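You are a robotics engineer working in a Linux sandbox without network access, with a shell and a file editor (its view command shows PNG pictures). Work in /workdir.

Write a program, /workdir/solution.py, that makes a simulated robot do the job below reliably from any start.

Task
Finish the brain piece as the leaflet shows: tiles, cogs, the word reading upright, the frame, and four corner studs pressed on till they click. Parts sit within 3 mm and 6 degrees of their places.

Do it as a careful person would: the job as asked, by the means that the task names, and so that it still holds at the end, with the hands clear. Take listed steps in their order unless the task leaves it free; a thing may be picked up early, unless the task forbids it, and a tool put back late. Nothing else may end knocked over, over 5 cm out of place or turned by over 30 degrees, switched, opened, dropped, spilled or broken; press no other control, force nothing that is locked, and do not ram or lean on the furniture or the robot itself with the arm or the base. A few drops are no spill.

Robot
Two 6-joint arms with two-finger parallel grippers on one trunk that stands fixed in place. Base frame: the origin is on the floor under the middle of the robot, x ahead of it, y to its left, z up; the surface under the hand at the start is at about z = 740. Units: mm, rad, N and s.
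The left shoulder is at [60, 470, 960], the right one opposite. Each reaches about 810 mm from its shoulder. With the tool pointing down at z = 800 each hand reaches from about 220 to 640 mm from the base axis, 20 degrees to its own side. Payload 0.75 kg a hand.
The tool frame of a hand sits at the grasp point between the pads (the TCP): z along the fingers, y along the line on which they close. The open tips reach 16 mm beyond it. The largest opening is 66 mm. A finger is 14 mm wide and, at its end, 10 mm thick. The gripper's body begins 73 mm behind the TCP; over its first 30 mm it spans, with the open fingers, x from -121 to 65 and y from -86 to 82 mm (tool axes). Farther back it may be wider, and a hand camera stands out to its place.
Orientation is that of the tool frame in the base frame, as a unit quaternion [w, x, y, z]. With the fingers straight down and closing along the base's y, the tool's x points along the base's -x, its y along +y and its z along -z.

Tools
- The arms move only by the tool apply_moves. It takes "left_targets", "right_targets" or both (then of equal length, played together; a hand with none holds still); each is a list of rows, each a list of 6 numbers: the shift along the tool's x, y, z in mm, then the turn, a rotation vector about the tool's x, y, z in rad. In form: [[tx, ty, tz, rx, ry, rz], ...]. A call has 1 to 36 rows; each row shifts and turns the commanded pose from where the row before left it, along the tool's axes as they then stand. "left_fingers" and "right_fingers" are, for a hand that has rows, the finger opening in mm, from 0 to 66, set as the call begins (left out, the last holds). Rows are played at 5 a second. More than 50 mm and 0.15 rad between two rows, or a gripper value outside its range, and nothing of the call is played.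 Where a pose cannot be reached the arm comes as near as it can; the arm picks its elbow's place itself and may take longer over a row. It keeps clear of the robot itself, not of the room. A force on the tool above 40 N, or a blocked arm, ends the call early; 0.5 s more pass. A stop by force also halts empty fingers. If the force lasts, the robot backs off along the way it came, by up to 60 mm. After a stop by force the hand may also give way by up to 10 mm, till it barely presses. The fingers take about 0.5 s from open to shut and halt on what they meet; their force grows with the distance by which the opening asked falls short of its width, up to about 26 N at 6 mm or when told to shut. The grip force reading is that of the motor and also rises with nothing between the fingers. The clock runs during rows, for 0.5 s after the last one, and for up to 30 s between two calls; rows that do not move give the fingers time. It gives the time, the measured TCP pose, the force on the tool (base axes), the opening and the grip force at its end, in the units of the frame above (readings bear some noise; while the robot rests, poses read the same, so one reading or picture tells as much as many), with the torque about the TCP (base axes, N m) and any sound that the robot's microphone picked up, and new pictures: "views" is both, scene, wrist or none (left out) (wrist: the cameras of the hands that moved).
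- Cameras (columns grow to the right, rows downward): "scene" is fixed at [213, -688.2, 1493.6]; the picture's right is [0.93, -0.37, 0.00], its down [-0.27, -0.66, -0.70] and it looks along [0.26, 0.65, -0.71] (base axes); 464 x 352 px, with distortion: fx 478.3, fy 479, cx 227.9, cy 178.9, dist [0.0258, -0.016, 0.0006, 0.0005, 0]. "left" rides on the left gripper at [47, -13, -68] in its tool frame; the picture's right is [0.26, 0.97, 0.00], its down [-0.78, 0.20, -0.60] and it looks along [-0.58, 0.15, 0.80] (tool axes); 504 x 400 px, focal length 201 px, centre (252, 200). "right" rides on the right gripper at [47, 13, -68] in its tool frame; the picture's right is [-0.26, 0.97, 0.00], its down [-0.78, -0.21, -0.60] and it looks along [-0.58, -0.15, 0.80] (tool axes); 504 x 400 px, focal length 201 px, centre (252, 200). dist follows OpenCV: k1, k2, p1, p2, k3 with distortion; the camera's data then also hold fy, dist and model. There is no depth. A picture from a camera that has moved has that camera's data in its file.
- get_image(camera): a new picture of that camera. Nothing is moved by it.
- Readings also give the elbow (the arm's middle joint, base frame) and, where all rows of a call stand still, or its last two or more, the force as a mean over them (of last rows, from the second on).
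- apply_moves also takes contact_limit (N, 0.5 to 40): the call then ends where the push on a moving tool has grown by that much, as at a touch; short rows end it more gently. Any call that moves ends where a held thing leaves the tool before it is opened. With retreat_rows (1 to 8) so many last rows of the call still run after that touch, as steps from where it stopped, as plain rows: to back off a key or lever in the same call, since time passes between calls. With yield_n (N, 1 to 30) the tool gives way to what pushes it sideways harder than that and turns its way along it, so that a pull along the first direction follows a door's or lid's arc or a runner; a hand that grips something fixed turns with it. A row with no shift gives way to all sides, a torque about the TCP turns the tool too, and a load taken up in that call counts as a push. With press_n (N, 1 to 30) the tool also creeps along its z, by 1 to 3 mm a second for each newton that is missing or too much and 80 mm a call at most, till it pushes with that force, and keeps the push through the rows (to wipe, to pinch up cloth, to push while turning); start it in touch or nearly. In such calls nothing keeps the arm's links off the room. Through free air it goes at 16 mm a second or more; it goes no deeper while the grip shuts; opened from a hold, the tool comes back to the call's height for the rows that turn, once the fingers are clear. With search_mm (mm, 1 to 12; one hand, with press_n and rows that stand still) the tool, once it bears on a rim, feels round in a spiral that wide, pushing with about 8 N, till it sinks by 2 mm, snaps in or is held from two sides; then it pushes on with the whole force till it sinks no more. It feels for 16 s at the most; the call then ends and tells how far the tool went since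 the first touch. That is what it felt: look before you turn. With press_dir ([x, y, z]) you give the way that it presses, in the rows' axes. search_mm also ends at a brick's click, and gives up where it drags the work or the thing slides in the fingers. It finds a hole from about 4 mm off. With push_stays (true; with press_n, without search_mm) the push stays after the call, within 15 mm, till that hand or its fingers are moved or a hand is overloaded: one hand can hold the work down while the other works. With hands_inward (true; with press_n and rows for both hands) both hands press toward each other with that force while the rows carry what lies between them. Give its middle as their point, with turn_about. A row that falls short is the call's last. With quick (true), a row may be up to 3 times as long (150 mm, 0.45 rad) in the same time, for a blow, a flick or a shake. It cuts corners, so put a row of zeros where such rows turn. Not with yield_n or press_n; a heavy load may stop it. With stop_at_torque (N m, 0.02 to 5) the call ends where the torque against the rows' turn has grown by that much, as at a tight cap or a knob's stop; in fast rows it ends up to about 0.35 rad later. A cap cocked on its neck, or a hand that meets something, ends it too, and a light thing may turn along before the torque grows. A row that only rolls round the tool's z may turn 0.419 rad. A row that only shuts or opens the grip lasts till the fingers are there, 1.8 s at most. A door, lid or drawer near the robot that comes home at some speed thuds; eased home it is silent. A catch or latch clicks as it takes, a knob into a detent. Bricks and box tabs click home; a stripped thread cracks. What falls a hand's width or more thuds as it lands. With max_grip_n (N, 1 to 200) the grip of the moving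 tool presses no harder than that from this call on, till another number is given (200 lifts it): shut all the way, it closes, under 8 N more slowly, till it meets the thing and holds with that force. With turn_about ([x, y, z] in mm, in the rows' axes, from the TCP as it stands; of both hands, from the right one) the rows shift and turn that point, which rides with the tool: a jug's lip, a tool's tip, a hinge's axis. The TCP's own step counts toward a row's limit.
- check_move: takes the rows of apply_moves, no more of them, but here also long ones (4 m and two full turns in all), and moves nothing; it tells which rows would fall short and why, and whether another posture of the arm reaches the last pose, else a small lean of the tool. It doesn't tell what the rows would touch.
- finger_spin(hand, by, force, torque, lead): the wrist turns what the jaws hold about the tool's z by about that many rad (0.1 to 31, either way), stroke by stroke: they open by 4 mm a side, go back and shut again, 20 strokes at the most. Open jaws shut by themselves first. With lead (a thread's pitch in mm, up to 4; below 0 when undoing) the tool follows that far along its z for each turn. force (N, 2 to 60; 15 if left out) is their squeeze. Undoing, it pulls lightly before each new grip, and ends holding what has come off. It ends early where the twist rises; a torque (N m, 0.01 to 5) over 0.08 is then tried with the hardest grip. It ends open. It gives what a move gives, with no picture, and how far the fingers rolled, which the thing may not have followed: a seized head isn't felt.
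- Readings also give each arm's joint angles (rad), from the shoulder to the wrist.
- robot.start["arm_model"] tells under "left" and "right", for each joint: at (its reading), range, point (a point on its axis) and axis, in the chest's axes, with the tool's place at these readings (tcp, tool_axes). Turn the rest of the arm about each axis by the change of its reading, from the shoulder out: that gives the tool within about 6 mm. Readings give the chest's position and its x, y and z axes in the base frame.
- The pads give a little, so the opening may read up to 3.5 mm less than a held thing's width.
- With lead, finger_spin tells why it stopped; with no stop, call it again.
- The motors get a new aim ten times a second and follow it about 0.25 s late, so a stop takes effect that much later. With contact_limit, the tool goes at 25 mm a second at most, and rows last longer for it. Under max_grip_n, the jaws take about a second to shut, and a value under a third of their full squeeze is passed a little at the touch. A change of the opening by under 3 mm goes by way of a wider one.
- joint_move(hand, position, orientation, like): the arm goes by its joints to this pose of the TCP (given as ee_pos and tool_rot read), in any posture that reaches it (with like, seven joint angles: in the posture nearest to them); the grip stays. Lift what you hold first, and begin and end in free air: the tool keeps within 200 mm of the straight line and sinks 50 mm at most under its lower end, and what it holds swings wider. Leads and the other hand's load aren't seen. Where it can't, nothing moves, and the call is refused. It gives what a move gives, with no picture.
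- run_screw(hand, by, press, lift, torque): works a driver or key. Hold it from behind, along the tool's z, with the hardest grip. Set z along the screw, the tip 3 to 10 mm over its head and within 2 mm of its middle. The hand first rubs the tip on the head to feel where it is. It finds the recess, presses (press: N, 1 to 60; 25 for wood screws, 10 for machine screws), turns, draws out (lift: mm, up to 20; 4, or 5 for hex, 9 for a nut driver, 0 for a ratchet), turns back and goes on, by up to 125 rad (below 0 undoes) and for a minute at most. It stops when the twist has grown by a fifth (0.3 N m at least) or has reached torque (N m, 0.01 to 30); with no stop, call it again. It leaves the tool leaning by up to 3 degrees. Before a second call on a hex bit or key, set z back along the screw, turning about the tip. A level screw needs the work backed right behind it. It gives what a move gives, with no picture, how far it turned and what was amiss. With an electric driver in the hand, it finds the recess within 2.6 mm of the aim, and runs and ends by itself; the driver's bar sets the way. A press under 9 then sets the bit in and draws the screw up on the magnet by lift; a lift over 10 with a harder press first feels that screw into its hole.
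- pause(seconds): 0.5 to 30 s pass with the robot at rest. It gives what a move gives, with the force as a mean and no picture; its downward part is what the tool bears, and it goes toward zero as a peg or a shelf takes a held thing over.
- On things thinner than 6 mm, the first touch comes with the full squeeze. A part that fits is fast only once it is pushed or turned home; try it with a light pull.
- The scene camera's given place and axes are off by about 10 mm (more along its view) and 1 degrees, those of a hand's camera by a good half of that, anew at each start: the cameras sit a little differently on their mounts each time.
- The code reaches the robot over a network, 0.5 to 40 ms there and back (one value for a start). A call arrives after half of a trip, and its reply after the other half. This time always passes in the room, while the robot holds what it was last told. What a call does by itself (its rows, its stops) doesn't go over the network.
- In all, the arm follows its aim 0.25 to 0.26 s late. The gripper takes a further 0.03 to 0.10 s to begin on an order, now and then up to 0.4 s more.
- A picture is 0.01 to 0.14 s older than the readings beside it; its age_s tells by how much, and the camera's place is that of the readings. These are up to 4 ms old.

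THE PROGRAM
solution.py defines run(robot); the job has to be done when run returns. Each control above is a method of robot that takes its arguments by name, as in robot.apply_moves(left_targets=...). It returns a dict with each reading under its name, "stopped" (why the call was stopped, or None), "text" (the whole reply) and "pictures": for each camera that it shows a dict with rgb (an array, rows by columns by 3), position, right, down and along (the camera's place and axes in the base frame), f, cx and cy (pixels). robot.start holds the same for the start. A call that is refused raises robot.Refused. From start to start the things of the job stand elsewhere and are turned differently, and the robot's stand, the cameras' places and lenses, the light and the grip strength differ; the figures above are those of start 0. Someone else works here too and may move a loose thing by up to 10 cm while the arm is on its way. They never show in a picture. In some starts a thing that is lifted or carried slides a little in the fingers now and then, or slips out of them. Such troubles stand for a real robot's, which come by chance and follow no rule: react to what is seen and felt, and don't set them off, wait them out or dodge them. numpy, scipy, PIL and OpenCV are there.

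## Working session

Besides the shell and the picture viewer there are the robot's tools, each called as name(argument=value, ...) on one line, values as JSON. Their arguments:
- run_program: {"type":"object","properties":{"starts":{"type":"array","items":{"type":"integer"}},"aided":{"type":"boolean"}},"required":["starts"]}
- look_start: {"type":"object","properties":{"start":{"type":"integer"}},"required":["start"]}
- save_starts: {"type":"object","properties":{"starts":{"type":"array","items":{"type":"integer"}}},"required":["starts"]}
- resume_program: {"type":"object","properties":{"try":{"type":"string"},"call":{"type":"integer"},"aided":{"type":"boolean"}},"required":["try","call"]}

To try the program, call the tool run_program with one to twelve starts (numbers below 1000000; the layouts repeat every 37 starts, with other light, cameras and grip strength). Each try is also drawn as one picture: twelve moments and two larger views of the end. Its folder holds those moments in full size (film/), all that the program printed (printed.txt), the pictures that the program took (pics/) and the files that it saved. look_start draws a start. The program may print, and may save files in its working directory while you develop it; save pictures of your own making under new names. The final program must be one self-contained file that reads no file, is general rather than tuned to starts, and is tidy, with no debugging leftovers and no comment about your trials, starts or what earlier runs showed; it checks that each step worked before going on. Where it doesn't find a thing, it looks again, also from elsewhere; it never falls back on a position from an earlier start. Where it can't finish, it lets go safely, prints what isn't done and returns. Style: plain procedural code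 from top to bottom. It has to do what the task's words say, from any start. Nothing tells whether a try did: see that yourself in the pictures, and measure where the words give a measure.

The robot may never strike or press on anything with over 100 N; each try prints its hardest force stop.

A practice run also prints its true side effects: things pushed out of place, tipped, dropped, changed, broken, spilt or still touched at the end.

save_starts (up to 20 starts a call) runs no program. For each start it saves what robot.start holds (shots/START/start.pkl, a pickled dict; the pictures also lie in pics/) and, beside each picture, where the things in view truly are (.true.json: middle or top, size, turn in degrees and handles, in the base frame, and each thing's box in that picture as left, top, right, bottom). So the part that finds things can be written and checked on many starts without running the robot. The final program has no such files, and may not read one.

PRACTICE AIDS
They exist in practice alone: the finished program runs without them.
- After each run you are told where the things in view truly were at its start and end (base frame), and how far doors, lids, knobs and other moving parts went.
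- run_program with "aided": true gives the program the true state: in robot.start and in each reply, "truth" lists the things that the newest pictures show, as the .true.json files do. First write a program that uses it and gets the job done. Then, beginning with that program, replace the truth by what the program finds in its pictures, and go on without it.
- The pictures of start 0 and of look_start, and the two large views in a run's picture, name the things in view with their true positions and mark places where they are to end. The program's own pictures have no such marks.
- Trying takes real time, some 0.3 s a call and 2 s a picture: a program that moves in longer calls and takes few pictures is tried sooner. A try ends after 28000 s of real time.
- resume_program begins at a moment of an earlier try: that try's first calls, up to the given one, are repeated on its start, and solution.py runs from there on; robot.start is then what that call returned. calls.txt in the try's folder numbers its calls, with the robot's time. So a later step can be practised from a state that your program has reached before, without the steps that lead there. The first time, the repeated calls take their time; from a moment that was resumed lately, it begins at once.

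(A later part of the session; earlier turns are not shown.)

```bash
cd /workdir; grep -n "STEP\|step 8" runs/031_start148/notes.txt | head -20; awk '/STEP 8|step 8/{f=1} f' runs/031_start148/notes.txt | cut -c1-220 | head -120
```

```text
8:28|86|152 STEP 0 red tile
119:123|241|305 STEP 1 teal tile
161:158|299|360 STEP 2 small cog
215:195|348|434 STEP 3 large cog
285:241|412|549 STEP 4 word
326:275|461|614 STEP 5 teal bar
379:320|525|684 STEP 6 teal bar
460:388|624|810 STEP 7 red bar
507:426|676|889 STEP 8 red bar
426|676|889 STEP 8 red bar
426|676|889   travel right 0 [ 554.86 -256.93  921.29]
428|682|895   inspect red bar True 0.91 [ 560.19 -301.    755.33] tilt 0 yaw 89 False
428|682|895   plan right final True gap 5 rough False tip 0 lean 20 20 reach 501 577 [ 557.9  -109.06  781.3 ]
428|682|895   travel right 0 [ 559.39 -355.25  821.63]
429|686|899   hover 0.88 n 138 l 0.50 [-0.02  0.15 -0.31] [-0.01 -0.05  0.01]
430|688|902   hover 0.87 n 147 l 0.50 [ 0.05 -0.05  0.22] [-0.01  0.04  0.08]
430|688|902     lower 20.1 push 0.2 [-0.39  0.96] 0.19 [-0.68  2.46  2.02  0.07 -0.36  0.03] tilt 0.3
431|689|902     lower 15.9 push 0.6 [0.09 1.23] 0.18 [ 0.14  2.69  1.47  0.07 -0.31  0.01] tilt 0.1
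432|690|903     lower 10.0 push -0.1 [0.91 1.04] -0.33 [ 0.13  2.4  -0.98  0.11 -0.35  0.01] tilt 0.2
433|690|904     lower 5.5 push 0.5 [1.99 1.38] 0.02 [ 0.16  2.67 -1.45 -0.12 -0.21 -0.04] tilt 0.6
434|691|904     lower 2.5 push 0.8 [1.46 0.02] 0.07 [ 0.66  2.86 -0.48  0.02 -0.39  0.03] tilt 0.7
435|692|905     lower 0.9 push -0.5 [-1.95  0.85] 0.26 [ 0.43  2.2   1.84  0.03 -0.36  0.01] tilt 0.9
436|693|906     lower 0.7 push -0.5 [-1.7  -0.19] 0.10 [ 0.41  2.2   1.24 -0.04  0.14 -0.03] tilt 0.9
438|695|908   closed w 23.0 of 24.0 [1.92 1.51 1.55] 20.7
439|696|911   held 0.86 n 136 w 23.0 l 0.50 [-0.45 -0.03 -0.67] [-0.5   0.73  0.19]
439|696|911   travel right 0 [ 557.68 -108.13  827.46]
440|700|917 STOPPED stopped in row 18 (right hand): the held thing left the tool; the commanded pose is now the measured one
440|700|918   FALLEN [556.99 -55.17 798.56]
440|700|918   SETBACK 1
440|700|918   travel right 0 [489.93 -52.53 923.84]
442|706|932   STEEP 0.20 -> 0.28
442|706|932   inspect red bar False 0.20 [563.81 -63.45 761.38] tilt 2 yaw 89 False
442|706|932   SETBACK 2
442|706|932   travel right 0 [ 310. -400.  980.]
443|717|939 ASTRAY right [  8.08  44.77  -8.6  -13.74   7.86   9.84]
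460|762|990   panel 0.86 n 403 [-0.75  0.01 -0.41] [ 0.21 -0.05  0.05] [469.96 -54.49]
460|762|991 SURVEY [469.96 -54.49] -90.1782187716959 [('red bar', '0.76', 592, -66), ('stud', '0.91', 508, -360), ('stud', '0.87', 434, -324), ('stud', '0.86', 618, 222), ('stud', '0.82', 334, 208)]
460|762|991   travel right 0 [525.13 -60.28 913.84]
462|769|1000   inspect red bar True 0.86 [591.4  -63.73 754.81] tilt 180 yaw 88 False
462|769|1007   plan right final False gap 2.5 rough False tip 0 lean 35 35 reach 584 533 [ 470.74 -261.21  770.78]
462|769|1007   travel right 0 [ 590.21 -106.13  820.59]
463|780|1014   hover 0.86 n 95 l 0.50 [-0.65  0.7  -0.41] [ 0.03  0.12 -0.1 ]
464|782|1017   hover 0.93 n 91 l 0.50 [ 0.04 -0.6   0.29] [-0.13 -0.16 -0.04]
464|782|1017     lower 19.3 push -0.0 [0.44 0.04] -0.09 [-0.12  2.46  1.44  0.15 -0.33  0.06] tilt 0.1
465|782|1017     lower 13.4 push 0.4 [1.   0.35] -0.06 [ 0.54  2.74 -0.43 -0.14 -0.3  -0.08] tilt 0.2
466|783|1018     lower 7.8 push 0.0 [1.31 0.7 ] -0.00 [ 0.15  2.52  0.02  0.01 -0.36 -0.01] tilt 0.4
467|784|1019     lower 3.7 push 0.2 [0.62 0.96] 0.10 [ 0.4   2.62  0.65 -0.02 -0.39 -0.04] tilt 0.3
468|785|1020     lower 3.3 push -0.1 [-0.99 -0.26] 0.12 [ 0.55  2.44 -0.69 -0.11  0.01 -0.09] tilt 0.7
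469|786|1020     lower 3.3 push 0.6 [-2.03  0.19] 0.23 [ 0.66  2.89  1.76  0.05 -0.33  0.02] tilt 0.9
470|786|1022     lower 2.8 push 2.1 [-1.78  0.05] 0.16 [ 0.97  3.87 -0.03  0.14 -0.07  0.03] tilt 0.9
471|787|1025     lower 2.9 push -4.5 [-1.9  -0.13] -0.12 [ 0.09 -0.36  0.2   0.03  0.07  0.04] tilt 0.9
472|788|1029     lower 3.0 push -5.2 [-1.9  -0.14] -0.27 [-0.28 -0.78  0.56  0.1  -0.18  0.07] tilt 0.8
473|789|1032     lower 3.0 push -3.5 [-1.86 -0.16] 0.13 [-0.25  0.28 -0.94 -0.03  0.16  0.01] tilt 0.8
474|789|1033     lower 2.9 push -1.1 [-2.7  -0.15] 0.18 [ 0.56  1.83  2.41  0.09 -0.43  0.02] tilt 0.9
475|790|1036     lower 2.7 push -2.4 [-0.36  0.41] 0.07 [-0.12  1.02 -1.67 -0.11  0.36 -0.08] tilt 0.6
475|790|1036   STALLED
477|792|1041   closed w 22.9 of 24.0 [1.56 0.44 2.42] 21.5
478|794|1043 ASTRAY right [  1.85 -17.5   -3.06   2.89  -0.03   2.29]
478|794|1043   held 0.93 n 81 w 22.9 l 0.50 [-0.06 -0.18 -0.18] [-0.3   0.12 -0.41]
479|794|1044   travel right 0 [ 470.74 -261.21  790.78]
480|799|1050   slid? 0.61 -> 0.61
480|799|1050   held 0.61 n 80 w 22.9 l 0.50 [ 0.02  0.02 -0.  ] [-0.44  0.03  0.31]
480|799|1050     lower 18.3 push 0.2 [-0.75  1.02] -0.07 [-0.28  2.58  0.62  0.1  -0.32 -0.01] tilt 0.1
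481|800|1051     lower 13.5 push -0.1 [-1.66  0.91] 0.09 [ 0.5   2.49  1.81  0.15 -0.34  0.  ] tilt 0.3
482|801|1052     lower 7.9 push -0.5 [-1.22  0.74] 0.20 [ 0.63  2.28  0.61 -0.07 -0.35 -0.07] tilt 0.2
483|802|1053     lower 5.0 push -0.2 [-0.11  1.49] 0.02 [ 0.7   2.37 -0.6  -0.11 -0.14 -0.04] tilt 0.2
484|802|1053     lower 3.2 push 0.6 [0.01 0.27] -0.13 [ 0.34  2.76  0.18 -0.05 -0.35 -0.  ] tilt 0.4
485|803|1055     lower 1.1 push 1.5 [-0.19  0.34] -0.12 [ 0.09  3.13  0.48  0.02 -0.26 -0.04] tilt 0.4
486|804|1056     lower 1.0 push 2.6 [-0.32  0.28] -0.12 [ 0.51  3.65  0.34  0.05 -0.23 -0.06] tilt 0.4
488|807|1059   travel right 0 [ 404.53 -199.43  920.95]
490|814|1072   STEEP 0.58 -> 0.56
490|814|1072   inspect red bar True 0.66 [ 434.78 -240.69  755.69] tilt 180 yaw 150 False
490|814|1076   plan right final False gap 2.5 rough False tip 0 lean 0 0 reach 443 456 [ 453.5 -240.   770.2]
490|814|1076   travel right 0 [ 441.29 -244.41  820.89]
491|828|1086   hover 0.73 n 85 l 0.50 [ 0.36  0.15 -1.25] [-0.11 -0.13  0.33]
492|830|1088   hover 0.75 n 82 l 0.50 [ 0.11 -0.08  0.2 ] [-0.05  0.12 -0.06]
492|830|1088     lower 21.2 push -0.7 [-1.69 -0.62] -0.01 [ 0.15  2.15  1.89  0.09 -0.34  0.09] tilt 0.1
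493|830|1089     lower 18.2 push 0.2 [-2.13 -0.74] -0.07 [-0.55  2.53  2.06  0.03 -0.34  0.03] tilt 0.1
494|831|1090     lower 14.3 push 1.0 [-0.96 -0.74] -0.06 [-0.71  2.89  1.08  0.04 -0.38  0.03] tilt 0.3
495|832|1091     lower 10.0 push -0.2 [-0.58 -0.21] -0.05 [-0.15  2.42  0.55  0.04 -0.36  0.04] tilt 0.4
496|833|1091     lower 6.1 push 0.4 [-0.64  0.07] -0.03 [-0.5   2.66  0.18  0.02 -0.36  0.05] tilt 0.5
497|834|1092     lower 3.2 push -0.1 [-0.75  0.3 ] -0.02 [-0.43  2.47  0.01 -0.02 -0.35 -0.03] tilt 0.5
498|834|1093     lower 1.6 push -0.0 [-1.51  0.46] -0.01 [ 0.02  2.49  1.15 -0.03 -0.34 -0.03] tilt 0.2
499|835|1094     lower -1.5 push -2.4 [0.64 0.33] -0.00 [ 0.14  1.46 -1.75  0.01  0.38  0.02] tilt 0.8
501|837|1096   closed w 23.1 of 24.0 [ 0.02  1.06 -2.2 ] 21.2
502|839|1100   held 0.75 n 75 w 23.1 l 0.50 [ 0.   -0.1  -0.08] [-0.03  0.01  0.04]
502|839|1100   travel right 0 [ 453.5 -240.   790.2]
503|842|1105   held 0.76 n 74 w 23.1 l 0.50 [-0.01  0.08  0.03] [-0.2   0.02 -0.04]
503|842|1105     lower 23.2 push -0.7 [-1.26  1.08] 0.25 [-0.57  2.19  2.09 -0.1  -0.37 -0.06] tilt 0.1
504|843|1106     lower 18.4 push 0.2 [-1.55  1.23] 0.20 [ 0.45  2.55  2.08 -0.11 -0.35 -0.06] tilt 0.3
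505|844|1106     lower 12.4 push 0.1 [-0.44  0.73] 0.10 [ 0.53  2.5   0.4  -0.06 -0.36 -0.08] tilt 0.3
506|845|1107     lower 7.9 push -0.4 [-0.19 -0.27] -0.46 [ 0.28  2.32  0.02  0.08 -0.37  0.03] tilt 0.5
507|846|1108     lower 4.3 push -0.8 [0.74 0.23] 0.13 [ 0.12  2.09 -0.56 -0.09 -0.32 -0.05] tilt 0.6
508|846|1109     lower 3.1 push 0.5 [-0.15  0.  ] 0.25 [-0.28  2.7   0.37 -0.04 -0.38 -0.03] tilt 0.5
509|847|1111     lower 0.1 push 0.7 [-0.19 -0.18] 0.15 [ 0.06  2.8   1.02  0.04 -0.53  0.08] tilt 0.4
511|850|1115   travel right 0 [ 400.88 -218.39  920.  ]
513|857|1130   STEEP 0.58 -> 0.57
513|857|1130   inspect red bar True 0.66 [ 445.01 -239.55  754.95] tilt 180 yaw -180 False
513|857|1138   plan right final False gap 2.5 rough False tip 0 lean 5 5 reach 432 420 [ 432.33 -240.96  770.44]
513|857|1138   travel right 0 [ 443.09 -239.55  820.4 ]
514|876|1154   hover 0.75 n 86 l 0.50 [ 0.64 -0.06 -1.08] [-0.1  -0.37 -0.01]
515|878|1156   hover 0.75 n 84 l 0.50 [-0.04  0.05  0.11] [-0.05 -0.06 -0.04]
515|878|1156     lower 21.0 push -0.3 [-0.41  0.13] 0.20 [ 0.21  2.31  1.7  -0.08 -0.41 -0.03] tilt 0.2
516|879|1157     lower 16.8 push 0.1 [0.36 0.19] 0.12 [-0.17  2.48  0.78 -0.09 -0.38 -0.07] tilt 0.6
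517|880|1158     lower 13.6 push -0.7 [-2.29 -0.04] -0.22 [ 0.13  2.14  0.93 -0.01 -0.31  0.01] tilt 0.1
518|880|1159     lower 7.7 push -1.6 [-0.58  0.1 ] 0.38 [ 0.48  1.66 -0.7   0.02  0.35  0.02] tilt 0.4
519|881|1160     lower 5.7 push 0.5 [-0.52  0.21] 0.28 [ 0.37  2.55  1.37 -0.11 -0.39 -0.1 ] tilt 0.4
520|882|1161     lower 3.4 push -0.0 [ 0.01 -0.07] 0.18 [ 0.13  2.36  0.78 -0.1  -0.4  -0.12] tilt 0.5
521|883|1161     lower 0.8 push -0.1 [-0.04 -1.2 ] -0.28 [-0.32  2.33  0.14  0.07 -0.39  0.06] tilt 0.5
522|883|1162     lower -0.3 push 1.0 [ 0.45 -1.17] -0.28 [-0.11  2.83 -0.37  0.1  -0.34  0.05] tilt 0.8
524|885|1165   closed w 23.0 of 24.0 [-1.07 -0.36 -0.7 ] 21.1
525|887|1168   held 0.76 n 73 w 23.0 l 0.50 [-0.03  0.49 -0.06] [-0.61  0.02 -0.78]
525|887|1168   travel right 0 [ 432.33 -240.96  790.44]
526|891|1174   held 0.70 n 75 w 23.0 l 0.50 [-0.58 -0.67 -0.13] [-1.77  0.13  2.73]
526|891|1174     lower 19.2 push -0.5 [0.52 1.06] 0.23 [ 0.09  2.14  1.67  0.02 -0.4   0.02] tilt 0.2
527|892|1175     lower 12.9 push -0.4 [1.42 0.96] 0.33 [-0.08  2.15 -0.23 -0.02 -0.36  0.01] tilt 0.3
528|893|1176     lower 8.5 push -0.0 [-0.42  0.4 ] -0.13 [ 0.57  2.29  0.35 -0.   -0.27 -0.02] tilt 0.3
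529|894|1178     lower 4.3 push -0.5 [1.27 0.32] 0.36 [ 0.35  2.07 -0.46 -0.07 -0.36 -0.05] tilt 0.4
530|894|1179     lower 2.3 push -0.7 [-0.19 -0.44] 0.00 [-0.13  2.   -0.21  0.05 -0.37  0.01] tilt 0.1
531|895|1180     lower 0.7 push 1.7 [-0.47 -0.11] -0.10 [-0.48  3.06  0.68  0.05 -0.53  0.  ] tilt 0.1
532|896|1181     lower 0.5 push 1.6 [-0.46 -0.09] -0.10 [-0.47  3.    0.07  0.06 -0.57  0.02] tilt 0.1
534|899|1184   travel right 0 [ 478.09 -208.54  921.14]
536|905|1196   STEEP 0.58 -> 0.44
536|905|1196   inspect red bar True 0.66 [ 434.59 -239.4   755.05] tilt 180 yaw -150 False
536|905|1200   plan right final False gap 2.5 rough False tip 0 lean 0 0 reach 439 449 [ 445.57 -240.25  770.2 ]
536|905|1200   travel right 0 [ 434.16 -239.65  820.25]
537|918|1211   hover 0.74 n 132 l 0.50 [ 0.76  0.26 -1.42] [ 0.16 -0.22 -0.19]
538|919|1213   hover 0.75 n 86 l 0.50 [0.2  0.08 0.26] [-0.08 -0.05  0.2 ]
538|919|1213     lower 19.9 push 0.7 [ 0.29 -0.51] -0.42 [-0.02  2.59  1.98 -0.15 -0.38 -0.09] tilt 0.0
```

```bash
cd /workdir; cat src/20_arm.py; cat dev/build.sh; grep -h "inspect .* bar True.*tilt \(8[0-9]\|9[0-9]\|1[0-9][0-9]\) " runs/0[12]*/notes.txt runs/03*/notes.txt | cut -c1-120 | wc -l; grep -l "inspect .* bar True.*tilt \(8[0-9]\|9[0-9]\|1[0-9][0-9]\) " runs/*/notes.txt
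```

```text
# ---------------------------------------------------------------- the arms

UPPER_ARM = np.array([60.0, 0.0, 300.0])
FOREARM = 300.0
HAND_LENGTH = 199.7
WRIST_TO_TOOL = np.array([[0, 0, 1], [0, 1, 0], [-1, 0, 0.0]])
EASY_REACH, MOST_REACH = 565.0, 604.0
MOUNT = {"left": twist([47.5, -12.6, -68.0, -0.5443, -0.4190, 1.2650]),
         "right": twist([47.5, 12.6, -68.3, -0.4482, -0.5835, 1.7594])}
# How far an aim must lie below or above a joint's angle before friction lets the joint move.
DEAD_BAND = np.array([[-2, -50, -16, -2, -3, -3], [2, -6, -1, 2, 3, 3]]) * 1e-3
STIFFNESS = np.array([200, 150, 200, 40, 100, 30])
# Spread of an arm's errors: joint zeros, camera mount, shoulder pose, sag, link lengths.
ARM_SPREAD = np.r_[np.array([1, 1, 1.5, 3, 3, 3]) * DEG, [6, 6, 8], [0.6 * DEG] * 3,
                   [3, 3, 3], [0.25 * DEG] * 3, [0.4 * DEG] * 4, [0.7] * 2]


def shoulder(hand):
    return np.array([60.0, 470.0 * SIDE[hand], 960.0])


def azimuth(hand, place):
    away = place - shoulder(hand)
    return np.arctan2(away[1], away[0])


def forward(hand, joints, longer=(0, 0)):
    upper = rot_z(joints[0]) @ rot_y(joints[1])
    fore = upper @ rot_y(joints[2])
    wrist = fore @ rot_x(joints[3]) @ rot_y(joints[4]) @ rot_x(joints[5])
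    place = (shoulder(hand) + upper @ (UPPER_ARM + longer[0] * UP) + fore[:, 0] * (FOREARM + longer[1])
             + wrist[:, 0] * HAND_LENGTH)
    return pose(wrist @ WRIST_TO_TOOL, place)


def wrist_of(hand, tools):
    return tools[..., :3, 3] - HAND_LENGTH * tools[..., :3, 2] - shoulder(hand)


def wrist_reach(hand, tools):
    return np.linalg.norm(wrist_of(hand, tools), axis=-1)


def backward(hand, tools):
    """The joint angles of a tool pose, or of an array of them."""
    wrist, far, upper = wrist_of(hand, tools), wrist_reach(hand, tools), np.linalg.norm(UPPER_ARM)
    crank = np.arctan2(UPPER_ARM[0], UPPER_ARM[2])
    at_shoulder = np.arccos(np.clip((upper ** 2 + far ** 2 - FOREARM ** 2) / (2 * upper * far), -1, 1))
    at_elbow = np.arccos(np.clip((upper ** 2 + FOREARM ** 2 - far ** 2) / (2 * upper * FOREARM), -1, 1))
    swing = np.arctan2(wrist[..., 1], wrist[..., 0])
    lift = np.pi / 2 - np.arcsin(wrist[..., 2] / far) - at_shoulder - crank
    bend = np.pi / 2 - at_elbow + crank
    undo_forearm = Rotation.from_euler("zy", -np.stack([swing, lift + bend], -1).reshape(-1, 2)).as_matrix()
    rest = undo_forearm.reshape(tools[..., :3, :3].shape) @ tools[..., :3, :3] @ WRIST_TO_TOOL.T
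    return np.stack([swing, lift, bend, np.arctan2(rest[..., 1, 0], -rest[..., 2, 0]),
                     np.arccos(np.clip(rest[..., 0, 0], -1, 1)), np.arctan2(rest[..., 0, 1], rest[..., 0, 2])], -1)


def true_tool(hand, joints, errors):
    """Where the tool truly is at these joint readings."""
    pitch = joints[1] + joints[2]
    hand_lever = np.cos(pitch) * np.cos(joints[4]) - np.sin(pitch) * np.sin(joints[4]) * np.cos(joints[3])
    load = [0.7 * np.sin(joints[1] + 0.2) + 0.5 * np.cos(pitch), np.cos(pitch) + 0.3 * hand_lever,
            -np.cos(pitch) * np.sin(joints[4]) * np.sin(joints[3]), hand_lever]
    tool = forward(hand, joints + errors[:6] + np.r_[0, errors[18:22] * load, 0], errors[22:24])
    base = pose(place=shoulder(hand))
    return base @ twist(errors[12:18]) @ inverse(base) @ tool


def camera_mount(hand, errors):
    return MOUNT[hand] @ twist(errors[6:12])


def joints_for(job, hand, tool):
    """The joint readings at which the tool truly has this pose."""
    aim = tool
    for _ in range(4):
        joints = backward(hand, aim)
        aim = forward(hand, joints) @ inverse(true_tool(hand, joints, job[hand]["errors"])) @ tool
    return backward(hand, aim)


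def tool_now(job, hand):
    return true_tool(hand, job[hand]["joints"], job[hand]["errors"])


def read_pose(reply, hand):
    w, x, y, z = reply[hand + "_tool_rot"]
    rot = Rotation.from_quat([x, y, z, w]).as_matrix()
    return pose(rot, reply[hand + "_ee_pos"])


def take_readings(job, reply):
    for hand in HANDS:
        job[hand]["joints"] = backward(hand, read_pose(reply, hand))
        job[hand]["width"] = reply[hand + "_width"]
    job["reply"] = reply
    heard = str(reply.get("heard"))
    if "snap" in heard or "pop" in heard:
        job["clicked"] = heard.rfind("snap") > heard.rfind("pop")
    if reply.get("heard"): note("HEARD", reply["heard"])  #DBG


def reset_aim(job, hand):
    """Gives the arm an aim that is known exactly, a little above where it stands."""
    robot, here = job["robot"], read_pose(job["reply"], hand)
    x, y, z, w = Rotation.from_matrix(here[:3, :3]).as_quat().tolist()
    for offset in ((0, 0, 12), (0, 15 * SIDE[hand], 15), (15, 30 * SIDE[hand], 30)):
        aim = shift(*offset) @ here
        try:
            reply = robot.joint_move(hand=hand, position=aim[:3, 3].tolist(), orientation=[w, x, y, z],
                                     like=job["reply"][hand + "_joint angles"])
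        except robot.Refused as refusal:  #DBG
            note("REFUSED", refusal); continue  #DBG
        except robot.Refused:
            continue
        take_readings(job, reply)
        job[hand].update(aim=aim, astray=False)
        break


def send(job, hand, aims, opening=None, look=False, **options):
    """Plays a list of aims as rows; a look returns the hand camera's view at their end."""
    arm, rows = job[hand], [] if aims else [[0.0] * 6] * 2
    for target in aims:
        step = untwist(inverse(arm["aim"]) @ target)
        pieces = int(max(np.linalg.norm(step[:3]) / 48, np.linalg.norm(step[3:]) / 0.145)) + 1
        for left in range(pieces, 0, -1):
            row = untwist(inverse(arm["aim"]) @ target) / left
            rows.append([float(value) for value in row])
            arm["aim"] = arm["aim"] @ twist(row)
    if opening is not None:
        options[hand + "_fingers"] = float(np.clip(opening, 0, 66))
    for first in range(0, len(rows), 36):
        last = first + 36 >= len(rows)
        reply = job["robot"].apply_moves(**{hand + "_targets": rows[first:first + 36]}, **options,
                                         views="wrist" if look and last else "none")
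        take_readings(job, reply)
        arm["astray"] |= "out of reach" in reply["text"]
        if "out of reach" in reply["text"]: note("SHORT", reply["text"].split("out of reach")[1].split("\n")[0][35:150])  #DBG
        if reply["stopped"]:
            note("STOPPED", reply["stopped"])  #DBG
            print("The", hand, "arm was stopped:", reply["stopped"])
            arm["aim"] = read_pose(reply, hand)
            if "measured one" not in reply["text"]:
                reset_aim(job, hand)
            break
    if look:
        if hand not in reply["pictures"]:
            reply = job["robot"].get_image(camera=hand)
        return make_view(job, hand, reply["pictures"][hand])


def follow(job, hand, path, rest=2, **options):
    """Moves through joint readings, aiming past each by the dead band of the way that the joint turns."""
    arm = job[hand]
    band, before, aims = arm["band"], arm["joints"], []
    way = np.zeros(6)
    for joints in path:
        way = np.where(abs(joints - before) > 3e-4, np.sign(joints - before), way)
        offset = band.mean(0) + way * (band[1] - band[0]) / 2
        aims.append(forward(hand, joints + offset))
        before = joints
    view = send(job, hand, aims + aims[-1:] * rest, **options)
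    short = path[-1] - arm["joints"]
    arm["astray"] |= abs(short[:2]).max() > 0.025 or abs(short).max() > 0.06
    if arm["astray"]: note("ASTRAY", hand, short * 1e3)  #DBG
    if not (job["reply"]["stopped"] or arm["astray"]):
        band += 0.3 * short * [1 - 0.7 * (way > 0), 1 - 0.7 * (way < 0)]
    return view


def glide(hand, start, end, stride=35.0):
    """Tool poses along a straight line, turning the way round that the wrist allows."""
    headings = [wrap(heading_of(tool) - azimuth(hand, tool[:3, 3])) + azimuth(hand, tool[:3, 3])
                for tool in (start, end)]
    first, last = (rot_z(-heading) @ tool[:3, :3] for heading, tool in zip(headings, (start, end)))
    tip = Rotation.from_matrix(first.T @ last).as_rotvec()
    turn = np.hypot(headings[1] - headings[0], np.linalg.norm(tip))
    count = int(max(np.linalg.norm(end[:3, 3] - start[:3, 3]) / stride, turn / 0.125)) + 1
    tools, most = [], max(wrist_reach(hand, start), wrist_reach(hand, end), EASY_REACH)
    for part in np.arange(1, count + 1) / count:
        rot = rot_z(headings[0] + part * (headings[1] - headings[0])) @ first @ cv2.Rodrigues(part * tip)[0]
        tool = pose(rot, start[:3, 3] + part * (end[:3, 3] - start[:3, 3]))
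        excess = wrist_reach(hand, tool) - most
        if excess > 0 and part < 1:
            tool[:2, 3] -= excess * unit(wrist_of(hand, tool)[:2])
        tools.append(tool)
    return tools


def move(job, hand, tools, stride=35.0, **options):
    """Moves the tool in straight lines through true poses, slowing down at each."""
    path, start = [job[hand]["joints"]], tool_now(job, hand)
    for tool in tools:
        path += [joints_for(job, hand, step) for step in glide(hand, start, tool, stride)]
        if abs(path[-1] - path[-2]).max() > 0.012:
            path[-1:] = [path[-2] + part * (path[-1] - path[-2]) for part in (0.6, 0.9, 1)]
        start = tool
    return follow(job, hand, path[1:], **options)


# ---------------------------------------------------------------- fine motion

# Fine motion uses the joints with little play: swing, shoulder, wrist pitch and the hand's own turn.
STEERED = [0, 1, 4, 5]
PLAY = np.array([2.5, 0, 0, 0, 5, 5]) * 1e-3
LEAST_REVERSAL = np.array([0.4, 0, 0, 0, 3, 1.5]) * 1e-3
TOUCH, LIGHT_PUSH = 2.0, 3.0


def joint_slopes(job, hand, point):
    """How a point of the tool shifts, and how the tool turns, as each joint turns."""
    tool, *others = (forward(hand, job[hand]["joints"] + step) for step in np.vstack([np.zeros(6), 1e-5 * np.eye(6)]))
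    return np.array([np.r_[carry(other, point) - carry(tool, point), untwist(other @ inverse(tool))[3:]]
                     for other in others]).T / 1e-5


def joint_torques(job, hand):
    """What each motor bears beyond the arm's own weight, in N m."""
    slopes, reply = joint_slopes(job, hand, -HAND_LENGTH * UP), job["reply"]
    return -np.r_[slopes[:3, :3].T @ reply[hand + "_force"] / 1000, slopes[3:, 3:].T @ reply[hand + "_moment"]]


def torques_for(job, hand, point, force):
    """The torques with which a point of the tool presses straight down."""
    return -force * joint_slopes(job, hand, point)[2] / 1000 + np.eye(6)[1] * job[hand]["drag"]


def push_of(job, hand):
    """How hard the tool presses down, in N beyond the shoulder's friction."""
    return (joint_torques(job, hand)[1] - job[hand]["drag"]) / -joint_slopes(job, hand, np.zeros(3))[2, 1] * 1000


def turn_joints(job, hand, steps, **options):
    """Aims at each of these offsets from the joints' present aims."""
    aim = backward(hand, job[hand]["aim"])
    return send(job, hand, [forward(hand, aim + step) for step in steps], **options)


def bear(job, hand, torques, parts=(1,)):
    """Changes the aim so that the arm's middle joints bear these torques."""
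    step = (torques - joint_torques(job, hand)) / STIFFNESS * [0, 1, 1, 1, 1, 0]
    turn_joints(job, hand, [part * step for part in parts])


def fine_step(job, hand, point, offset, yaw):
    """The change of aim that shifts a point of the tool and turns it about the vertical."""
    step = -0.5 * joint_torques(job, hand) / STIFFNESS
    step[STEERED] = np.linalg.solve(joint_slopes(job, hand, point)[[0, 1, 2, 5]][:, STEERED], np.r_[offset, yaw])
    return step


def remaining(job, hand, carried, goal):
    """The shift and the turn about the vertical that would take a frame on the tool to its goal."""
    now = tool_now(job, hand) @ carried
    return goal[:3, 3] - now[:3, 3], untwist(goal @ inverse(now))[5]


def lower(job, hand, carried, goal, stride, free=0.0, slant=np.zeros(2)):
    """Lowers a frame that rides with the tool to a goal in short steps; returns the height that is left.

    It is steered onto a line through the goal while it is higher than free, and stops where it touches.
    """
    arm, way, heights = job[hand], np.array([0, 1, 0, 0, -1, 0]), [np.inf] * 4
    for _ in range(30):
        miss, yaw = remaining(job, hand, carried, goal)
        height, aside, push = -miss[2], miss[:2] - slant * miss[2], push_of(job, hand)
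        note("    lower %.1f push %.1f" % (height, push), rot_z(-arm["joints"][0])[:2, :2] @ aside, "%.2f" % (yaw / DEG), joint_torques(job, hand), "tilt %.1f" % (tilt_of(inverse(goal) @ tool_now(job, hand) @ carried) / DEG))  #DBG
        if height < 0.7 or push > TOUCH + 2 * (height > free + 6) or np.linalg.norm(aside) > 15:
            break
        heights.append(height)
        if heights[-5] - height < 1.2:
            note("  STALLED")  #DBG
            arm["astray"] = True
            break
        if height > free + 4:
            arm["drag"] += 0.15 * np.clip(joint_torques(job, hand)[1] - arm["drag"], -0.4, 0.8)
        down, gain = min(stride, height + 0.3, max((height - free) / 2.5, 2.2)), 0.6 * (height > free + 0.3)
        step = fine_step(job, hand, carried[:3, 3], np.r_[gain * aside - slant * down, -down], gain * yaw)
        step[(step * way < 0) & (abs(step) < LEAST_REVERSAL)] = 0
        before, way = way, np.where(step == 0, way, np.sign(step))
        turn_joints(job, hand, [step + (way - before) * PLAY / 2])
    return height


def feel(job, hand, carried, goal, aside, swing):
    """Rubs a frame lightly to and fro over its goal, while it drifts to a line that lies aside of it."""
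    miss, yaw = remaining(job, hand, carried, goal)
    point, across = carried[:3, 3], rot_z(job[hand]["joints"][0])[:, 1]
    drift = fine_step(job, hand, point, (miss + aside * across) * [1, 1, 0], yaw)
    drift[1] = (torques_for(job, hand, point, LIGHT_PUSH) - joint_torques(job, hand))[1] / STIFFNESS[1]
    note("    feel %.1f %.3f" % (aside, swing), drift * 1e3)  #DBG
    beats = np.arange(1, 13)
    steps = np.outer(beats / 12, drift)
    steps[:, 4] += swing * np.sin(beats * np.pi / 2)
    steps[:, 5] += swing * np.sin(beats * np.pi / 3) * 0.7
    turn_joints(job, hand, steps)
#!/bin/bash
# usage: build.sh [extra files...]  -> solution.py with debug wrapper ; build.sh final -> clean file
cd /workdir; cat src/*.py | grep -v '#DBG' > dev/final.py; (cat src/*.py; echo 'note = snap = keep = checkpoint = lambda *a: None; CALLS = [0]') > dev/core.py
if [ "$1" = final ]; then cp dev/final.py solution.py; else cat src/*.py dev/wrap.py "$@" > solution.py; fi
python3 -m py_compile solution.py dev/core.py
49
runs/019_start27/notes.txt
runs/019_start32/notes.txt
runs/020_start33/notes.txt
runs/023_start33/notes.txt
runs/024_start33/notes.txt
runs/025_start20/notes.txt
runs/031_start148/notes.txt
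```

```bash
cd /workdir; for r in 019_start27 019_start32 020_start33 023_start33 024_start33 025_start20; do echo == $r; grep -A1 "inspect .* bar True.*tilt \(8[0-9]\|9[0-9]\|1[0-9][0-9]\) " runs/$r/notes.txt | cut -c1-130 | head -8; done; cat dev/wrap.py | head -80; cat src/10_geometry.py | head -40
```

```text
== 019_start27
279|478|631   inspect teal bar True 0.85 [498.21  75.7  755.87] tilt 180 yaw 150 False
== 019_start32
255|436|574   inspect teal bar True 0.85 [344.01 282.08 745.81] tilt 180 yaw 65 False
255|436|629   plan left final False gap 4 rough True tip 0 lean 9 9 reach 312 441 [441.08 250.06 770.  ]
== 020_start33
401|707|869   inspect red bar True 0.91 [ 628.9  -349.97  755.48] tilt 90 yaw 43 False
401|707|913   plan right final False gap 2.5 rough False tip 0 lean 0 0 reach 547 382 [ 417.5 -336.   773.2]
--
422|767|969   inspect red bar True 0.81 [ 454.73 -336.1   756.11] tilt 90 yaw 0 False
422|767|1013   plan right final False gap 2.5 rough False tip 0 lean 0 0 reach 371 369 [ 404.   -336.25  773.2 ]
--
444|826|1059   inspect red bar True 0.73 [ 446.1  -313.58  756.67] tilt 90 yaw 30 False
444|826|1103   plan right final False gap 2.5 rough False tip 0 lean 5 5 reach 358 347 [ 397.69 -332.96  773.44]
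== 023_start33
585|986|1260   inspect red bar True 0.74 [497.84  20.27 773.41] tilt 180 yaw -87 False
585|986|1278   plan left final False gap 2.5 rough False tip 0 lean 20 20 reach 573 385 [452.59 243.13 770.42]
--
695|1159|1516   inspect red bar True 0.70 [499.1   17.41 772.92] tilt 179 yaw -86 False
695|1159|1534   plan left final False gap 2.5 rough False tip 0 lean 20 20 reach 571 500 [422.83 216.   768.03]
--
811|1341|1794   inspect red bar True 0.72 [505.37  12.76 773.34] tilt 179 yaw 93 False
811|1341|1813   plan left final False gap 2.5 rough False tip 0 lean 20 20 reach 573 369 [438.73 251.13 770.42]
== 024_start33
74|189|216   inspect teal bar True 0.57 [414.01 315.85 755.49] tilt 180 yaw 172 False
74|189|220   plan left final False gap 2.5 rough False tip 0 lean 5 5 reach 375 406 [440.07 288.   770.44]
--
77|204|234   inspect teal bar True 0.57 [414.22 315.79 754.33] tilt 180 yaw 172 False
77|204|238   plan left final False gap 2.5 rough False tip 0 lean 5 5 reach 376 385 [403.26 260.96 770.44]
== 025_start20
52|132|142   inspect red bar True 0.67 [ 309.13 -316.85  755.99] tilt 90 yaw 0 False
52|132|143   plan right final False gap 5 rough False tip 0 lean 0 49 reach 260 493 [ 349.47 -256.5   770.81]
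--
134|252|287   inspect red bar True 0.62 [ 309.07 -313.83  755.46] tilt 90 yaw -2 False
134|252|288   plan right final False gap 5 rough False tip 0 lean 0 49 reach 261 530 [ 409.47 -304.5   770.81]


# ======== dev wrapper
import pickle, time, os
ONLY = range(13)
CALLS = [0, 0.0, time.time()]
class Logged:
    def __init__(s, robot):
        s.r = robot; s.start = robot.start; s.Refused = robot.Refused; s.f = open('log.pkl', 'wb')
    def __getattr__(s, name):
        def call(**a):
            r = getattr(s.r, name)(**a); CALLS[0] += 1; CALLS[1] = r.get('time', CALLS[1])
            pickle.dump((name, a, {k: v for k, v in r.items() if k != 'pictures'}), s.f); s.f.flush()
            return r
        return call
np.set_printoptions(suppress=True, linewidth=200, precision=2)
def note(*a):
    with open('notes.txt', 'a') as f: print('%d|%.0f|%.0f' % (CALLS[0], CALLS[1], time.time() - CALLS[2]), *a, file=f)
def snap(job, tag, view, items, others=()):
    name = lambda m: m.get('name', 'panel')
    with open('snaps.pkl', 'ab') as f:
        pickle.dump(dict(call=CALLS[0], tag=tag, view={k: v for k, v in view.items() if k != 'rgb'}, items=[(p, name(m)) for p, m in items], others=[(p, name(m)) for p, m in others],
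                         errors={h: job[h]['errors'] for h in HANDS}, balance=job[view['hand']]['balance'], softness=job[view['hand']]['softness'], panel=job['panel']), f)
def checkpoint(job, number):
    pickle.dump({k: v for k, v in job.items() if k not in ('robot', 'reply')}, open('job%d.pkl' % number, 'wb'))
def keep(name, obj):
    pickle.dump(obj, open(name, 'wb'))
"""Builds the brain piece: tiles, cogs, word, frame bars and corner studs.

The hand cameras measure everything. Known shapes are fitted to the edges in their pictures; the
panel serves as the target on which each arm is calibrated. Poses are 4x4 matrices, in mm and rad.
"""
from itertools import product

import cv2
import numpy as np
from scipy.spatial import ConvexHull
from scipy.spatial.transform import Rotation

HANDS = ("left", "right")
SIDE = {"left": 1.0, "right": -1.0}
DEG = np.pi / 180
UP = np.array([0.0, 0.0, 1.0])


# ---------------------------------------------------------------- poses

def pose(rot=np.eye(3), place=(0, 0, 0)):
    out = np.eye(4)
    out[:3, :3] = rot
    out[:3, 3] = place
    return out


def inverse(frame):
    return pose(frame[:3, :3].T, -frame[:3, :3].T @ frame[:3, 3])


def carry(frame, points):
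    return np.asarray(points, float) @ frame[:3, :3].T + frame[:3, 3]


def shift(x, y, z):
    return pose(place=(x, y, z))


def twist(step):
```

```bash
cd /workdir; cat dev/tr.py; grep "inspect" runs/031_start148/notes.txt | awk -F'|' '$1>440' | cut -c1-130; grep -n "def ground_at" -A12 src/*.py; grep -n "^BOARD_Z\|^TABLE_Z\|TABLE_Z, " src/30_shapes.py; grep -n "def middle_of" -A4 src/*.py;  grep -n "def yaw_of" -A4 src/*.py
```

```text
import sys,pickle,glob,time; sys.path.insert(0,'/workdir/dev')
from sn import *
import core
core.note=lambda *a: print('     ',*a)
ims=[];lab=[]
for spec in sys.argv[1:]:
    run,step,calls=spec.split(':')
    job=pickle.load(open(f'runs/{run}/job{step}.pkl','rb')); job['setbacks']=0
    S=list(snaps(run))
    for call in map(int,calls.split(',')):
        I=[s for s in S if s['call']==call and s['tag'] in('inspect','check')]
        for h in HANDS: job[h]['errors']=I[0]['errors'][h]
        shift_panel(job,I[0]['panel'])
        f,k=I[0]['items'][0]; thing={'kind':k,'pose':f}; c=middle_of(thing)
        if 'tile' in k['name']: thing['pose']=level(c[0],c[1],ground_at(job,*c[:2]),0)
        t=time.time(); ok=recognise(job,thing,[s['view'] for s in I])
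        print(run,call,ok,middle_of(thing),'tilt %.0f'%(tilt_of(thing['pose'])/DEG),thing['why'],'%.1fs'%(time.time()-t),flush=True)
        for s in I: ims.append(overlay(job,s['view'],[(thing['pose'],k)],middle_of(thing),44 if 'tile' in k['name'] else 80,2 if 'tile' in k['name'] else 1.1,s['others'])); lab.append(f'{run[9:]} {call} {ok}')
mont(ims,8,'/workdir/dev/a.png',1,lab)
442|706|932   inspect red bar False 0.20 [563.81 -63.45 761.38] tilt 2 yaw 89 False
462|769|1000   inspect red bar True 0.86 [591.4  -63.73 754.81] tilt 180 yaw 88 False
490|814|1072   inspect red bar True 0.66 [ 434.78 -240.69  755.69] tilt 180 yaw 150 False
513|857|1130   inspect red bar True 0.66 [ 445.01 -239.55  754.95] tilt 180 yaw -180 False
536|905|1196   inspect red bar True 0.66 [ 434.59 -239.4   755.05] tilt 180 yaw -150 False
559|945|1252   inspect red bar True 0.66 [ 444.36 -241.09  755.43] tilt 180 yaw -150 False
582|987|1301   inspect red bar True 0.69 [ 434.57 -240.33  752.92] tilt 3 yaw -180 False
664|1106|1510   inspect red bar True 0.74 [557.83 -52.77 773.61] tilt 180 yaw -91 False
686|1149|1558   inspect red bar True 0.68 [ 445.77 -240.19  755.16] tilt 180 yaw 30 False
699|1182|1606   inspect red bar True 0.71 [ 448.39 -242.04  754.89] tilt 180 yaw 28 False
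713|1220|1664   inspect red bar True 0.67 [ 445.77 -240.15  755.24] tilt 180 yaw 27 False
737|1268|1720   inspect red bar True 0.66 [ 445.45 -264.25  754.94] tilt 180 yaw 30 False
759|1312|1773   inspect red bar True 0.91 [ 458.69 -264.12  746.53] tilt 0 yaw -30 False
854|1448|2040   inspect red bar True 0.79 [560.12 -49.4  773.72] tilt 180 yaw 90 False
879|1492|2091   inspect red bar True 0.68 [ 447.3  -264.82  755.31] tilt 180 yaw 180 False
899|1529|2130   inspect red bar True 0.90 [ 445.74 -263.25  746.6 ] tilt 0 yaw -180 False
1072|1757|2573   inspect red bar True 0.79 [561.92 -43.66 773.31] tilt 180 yaw -89 False
1094|1799|2626   inspect red bar True 0.89 [ 433.3  -240.53  746.51] tilt 1 yaw -30 False
1190|1924|2862   inspect red bar True 0.80 [566.36 -39.92 773.55] tilt 180 yaw 91 False
1211|1972|2918   inspect red bar True 0.66 [ 444.45 -264.16  754.97] tilt 180 yaw 150 False
1234|2021|2984   inspect red bar True 0.67 [ 457.76 -238.97  755.12] tilt 180 yaw -150 False
1258|2060|3051   inspect red bar True 0.67 [ 434.9  -263.9   755.34] tilt 180 yaw -150 False
1281|2106|3136   inspect red bar True 0.68 [ 421.47 -264.6   755.9 ] tilt 180 yaw -120 False
1303|2152|3236   inspect red bar True 0.65 [ 444.15 -264.87  754.88] tilt 180 yaw -150 False
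1325|2201|3316   inspect red bar True 0.72 [ 431.73 -239.6   751.45] tilt 3 yaw 180 False
src/60_detect.py:104:def ground_at(job, x, y):
src/60_detect.py-105-    u, v = in_frame(job["panel"], x, y)
src/60_detect.py-106-    return np.select([box_depth(51, 53)(u - 12, v - 12) > 0, box_depth(100, 100)(u, v) > 0, board_depth(job, x, y) > 0],
src/60_detect.py-107-                     [PANEL_Z + PAPER_Z, PANEL_Z, BOARD_Z], TABLE_Z)
src/60_detect.py-108-
src/60_detect.py-109-
src/60_detect.py-110-def built(job):
src/60_detect.py-111-    """The panel and what is already on it, each as a pose and a shape."""
src/60_detect.py-112-    return [(job["panel"], job["panel shape"])] + [(thing["pose"], thing["kind"]) for thing in job["placed"]]
src/60_detect.py-113-
src/60_detect.py-114-
src/60_detect.py-115-def shift_panel(job, frame):
src/60_detect.py-116-    """Notes that the panel has slid to this pose, with all that is on it."""
3:TABLE_Z, BOARD_Z, PANEL_Z = 740.0, 746.0, 756.0
src/60_detect.py:123:def middle_of(thing):
src/60_detect.py-124-    return carry(thing["pose"], UP * thing["kind"]["size"][2] / 2)
src/60_detect.py-125-
src/60_detect.py-126-
src/60_detect.py-127-def footprint(kind, frame):
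src/10_geometry.py:65:def yaw_of(frame):
src/10_geometry.py-66-    return np.arctan2(frame[1, 0], frame[0, 0])
src/10_geometry.py-67-
src/10_geometry.py-68-
src/10_geometry.py-69-def tilt_of(frame):
```

```bash
cd /workdir; python3 dev/sn.py 031_start148 737 759 inspect 130 2 2 && cat src/40_fit.py | sed -n 1,150p
```

```text
4
# ---------------------------------------------------------------- fitting shapes to pictures

def developed(arm, raw):
    """A camera's picture with its softness and its colour cast taken out."""
    rgb = raw.astype(np.float32)
    return np.maximum(rgb + arm["softness"] * (rgb - cv2.GaussianBlur(rgb, (0, 0), 1.5)), 0) * arm["balance"]


def make_view(job, hand, picture):
    """A picture with the joint readings that belong to it."""
    arm = job[hand]
    axes = Rotation.from_matrix(np.array([picture[name] for name in ("right", "down", "along")]).T).as_matrix()
    tool = pose(axes @ MOUNT[hand][:3, :3].T, forward(hand, arm["joints"])[:3, 3])
    arm["joints"] = backward(hand, tool)
    return {"hand": hand, "joints": arm["joints"], "width": arm["width"], "raw": picture["rgb"],
            "rgb": developed(arm, picture["rgb"]), "correction": np.eye(4),
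            "f": picture["f"], "centre": np.array([picture["cx"], picture["cy"]]) - 0.5}


def view_tool(job, view):
    return view["correction"] @ true_tool(view["hand"], view["joints"], job[view["hand"]]["errors"])


def view_camera(job, view):
    return view_tool(job, view) @ camera_mount(view["hand"], job[view["hand"]]["errors"])


def project(view, points):
    return view["f"] * points[..., :2] / np.maximum(points[..., 2:], 1e-3) + view["centre"]


def in_picture(view, points, margin=3):
    pixels, size = project(view, points), np.array(view["rgb"].shape[1::-1])
    return (points[..., 2] > 10) & np.all((pixels > margin) & (pixels < size - 1 - margin), axis=-1)


def hidden(eye, points, solids, margin=0.0):
    """Which points lie behind any of the solids, each grown by the margin."""
    out = np.zeros(len(points), bool)
    for planes in solids:
        at_eye = planes[:, :3] @ eye + planes[:, 3] - margin
        at_point = points @ planes[:, :3].T + planes[:, 3] - margin
        crossing = at_eye / (at_eye - at_point + 1e-12)
        enters = np.where((at_eye > 0) & (at_point <= 0), crossing, 0).max(1)
        leaves = np.where((at_eye <= 0) & (at_point > 0), crossing, 1).min(1)
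        out |= (enters < leaves) & ~((at_eye > 0) & (at_point > 0)).any(1)
    return out


def ramp(value, low, high):
    return np.clip((value - low) / (high - low), 0, 1)


def likeness(rgb, tint):
    """How well colours match a tint, from 0 to 1."""
    red, green, blue = np.moveaxis(rgb + 6, -1, 0)
    if tint == RED:
        return ramp(1 - np.maximum(green, blue) / red, 0.30, 0.45)
    if tint == TEAL:
        return ramp(1 - red / np.minimum(green, blue), 0.10, 0.28)
    if tint == GOLD:
        return ramp(1 - blue / green, 0.38, 0.55) * ramp(green / red, 0.52, 0.66)
    return ramp(blue / red, 0.68, 0.85)


def visible_edges(view, model, frame, blocks, margin):
    """The samples of a shape that a camera sees; frame and blocks are given in the camera's frame."""
    eye = inverse(frame)[:3, 3]
    toward = eye - model["point"]
    front, behind = ((toward * model[name]).sum(1) > 0 for name in ("face", "other"))
    crease = front & behind & (model["face"] != model["other"]).any(1)
    index = np.flatnonzero((front != behind) | (front & behind & model["sharp"]))
    index = index[in_picture(view, carry(frame, model["point"][index]))]
    index = index[~hidden(eye, model["point"][index], model["solids"], -0.2)]
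    points = carry(frame, model["point"][index])
    keep = ~hidden(np.zeros(3), points, blocks, margin)
    index, points = index[keep], points[keep]
    along = np.where(front[index, None], 1, -1) * model["along"][index] @ frame[:3, :3].T
    pixels = project(view, points)
    tangent = unit(project(view, points + 0.05 * along) - pixels)
    return {"index": index, "point": points, "pixel": pixels, "tangent": tangent,
            "normal": np.c_[-tangent[:, 1], tangent[:, 0]],
            "tint": np.where(crease[index], ANY, model["tint"][index])}


def edge_strength(view, edges, reach):
    """The evidence for each edge sample at half-pixel steps along its outward normal."""
    steps = np.arange(-reach - 2, reach + 2.01, 0.5)
    colours = 0
    for aside in (-0.8, 0.8):
        at = (edges["pixel"] + aside * edges["tangent"])[:, None] + steps[:, None] * edges["normal"][:, None]
        colours = colours + 0.5 * cv2.remap(view["rgb"], at.astype(np.float32), None, cv2.INTER_CUBIC,
                                            borderMode=cv2.BORDER_REPLICATE)
    change = colours[:, 5:-3] - colours[:, 3:-5]
    slope = np.linalg.norm(change, axis=2) / np.sqrt(3)
    inner, outer = np.maximum(colours[:, 1:-7], 0), np.maximum(colours[:, 7:-1], 0)
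    belief = np.ones_like(slope)
    for tint in np.unique(edges["tint"]):
        rows = edges["tint"] == tint
        if tint in (LIGHT, DARK):
            belief[rows] = change[rows].sum(2) * (1 if tint == DARK else -1) > 0
        elif tint != ANY:
            belief[rows] = 0.04 + np.maximum(likeness(inner[rows], tint) - likeness(outer[rows], tint), 0)
    return steps[4:-4], slope, belief * slope / (slope + 4 + 0.06 * np.maximum(colours[:, 4:-4].mean(2), 0))


def find_edges(view, edges, reach):
    """For each sample, how far along its normal the edge lies, and how sure that is."""
    steps, slope, belief = edge_strength(view, edges, reach)
    peak = np.zeros(slope.shape, bool)
    peak[:, 1:-1] = (slope[:, 1:-1] >= slope[:, :-2]) & (slope[:, 1:-1] > slope[:, 2:])
    score = peak * belief
    best = np.clip(np.argmax(score * np.exp(-0.8 * (steps / reach) ** 2), 1), 1, len(steps) - 2)
    rows = np.arange(len(best))
    low, top, high = slope[rows, best - 1], slope[rows, best], slope[rows, best + 1]
    offset = steps[best] + 0.25 * np.clip((low - high) / (low - 2 * top + high - 1e-6), -1, 1)
    return offset, score[rows, best] * (top > 2.5)


def overall_match(matches, along):
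    """The samples' mean match, lowered where the edges of one direction are missing."""
    weights = (along @ ring((0, 0), 1, 0, 12)[:, :2].T) ** 2
    weakest = ((matches @ weights + 3 * matches.mean()) / (weights.sum(0) + 3)).min()
    return float(min(matches.mean(), weakest + 0.15))


def fit_shape(model, frame, sights, expected, stiffness, reaches):
    """Moves a shape till its edges lie on those of the pictures.

    Each sight is a view, its camera's pose, the solids in the way and their margin. The stiffness
    (an inverse covariance, in the shape's axes) holds the shape to its expected pose.
    """
    result = {"pose": frame, "information": np.zeros((6, 6)), "match": 0.0, "count": 0}
    for reach in reaches:
        found = []
        for view, camera, blocks, margin in sights:
            edges = visible_edges(view, model, inverse(camera) @ frame, blocks, margin)
            if len(edges["index"]):
                offset, sure = find_edges(view, edges, reach)
                found.append((view, inverse(camera), edges["index"], edges["normal"],
                              edges["pixel"] + offset[:, None] * edges["normal"], sure))
        if not found:
            return dict(result, match=0.0, count=0)
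        sure = np.concatenate([item[5] for item in found])
        for _ in range(3):
            slopes, misses = [], []
            for view, to_camera, index, normal, target, _ in found:
                in_camera, local = to_camera @ frame, model["point"][index]
                points = carry(in_camera, local)
                misses.append(((target - project(view, points)) * normal).sum(1))
```

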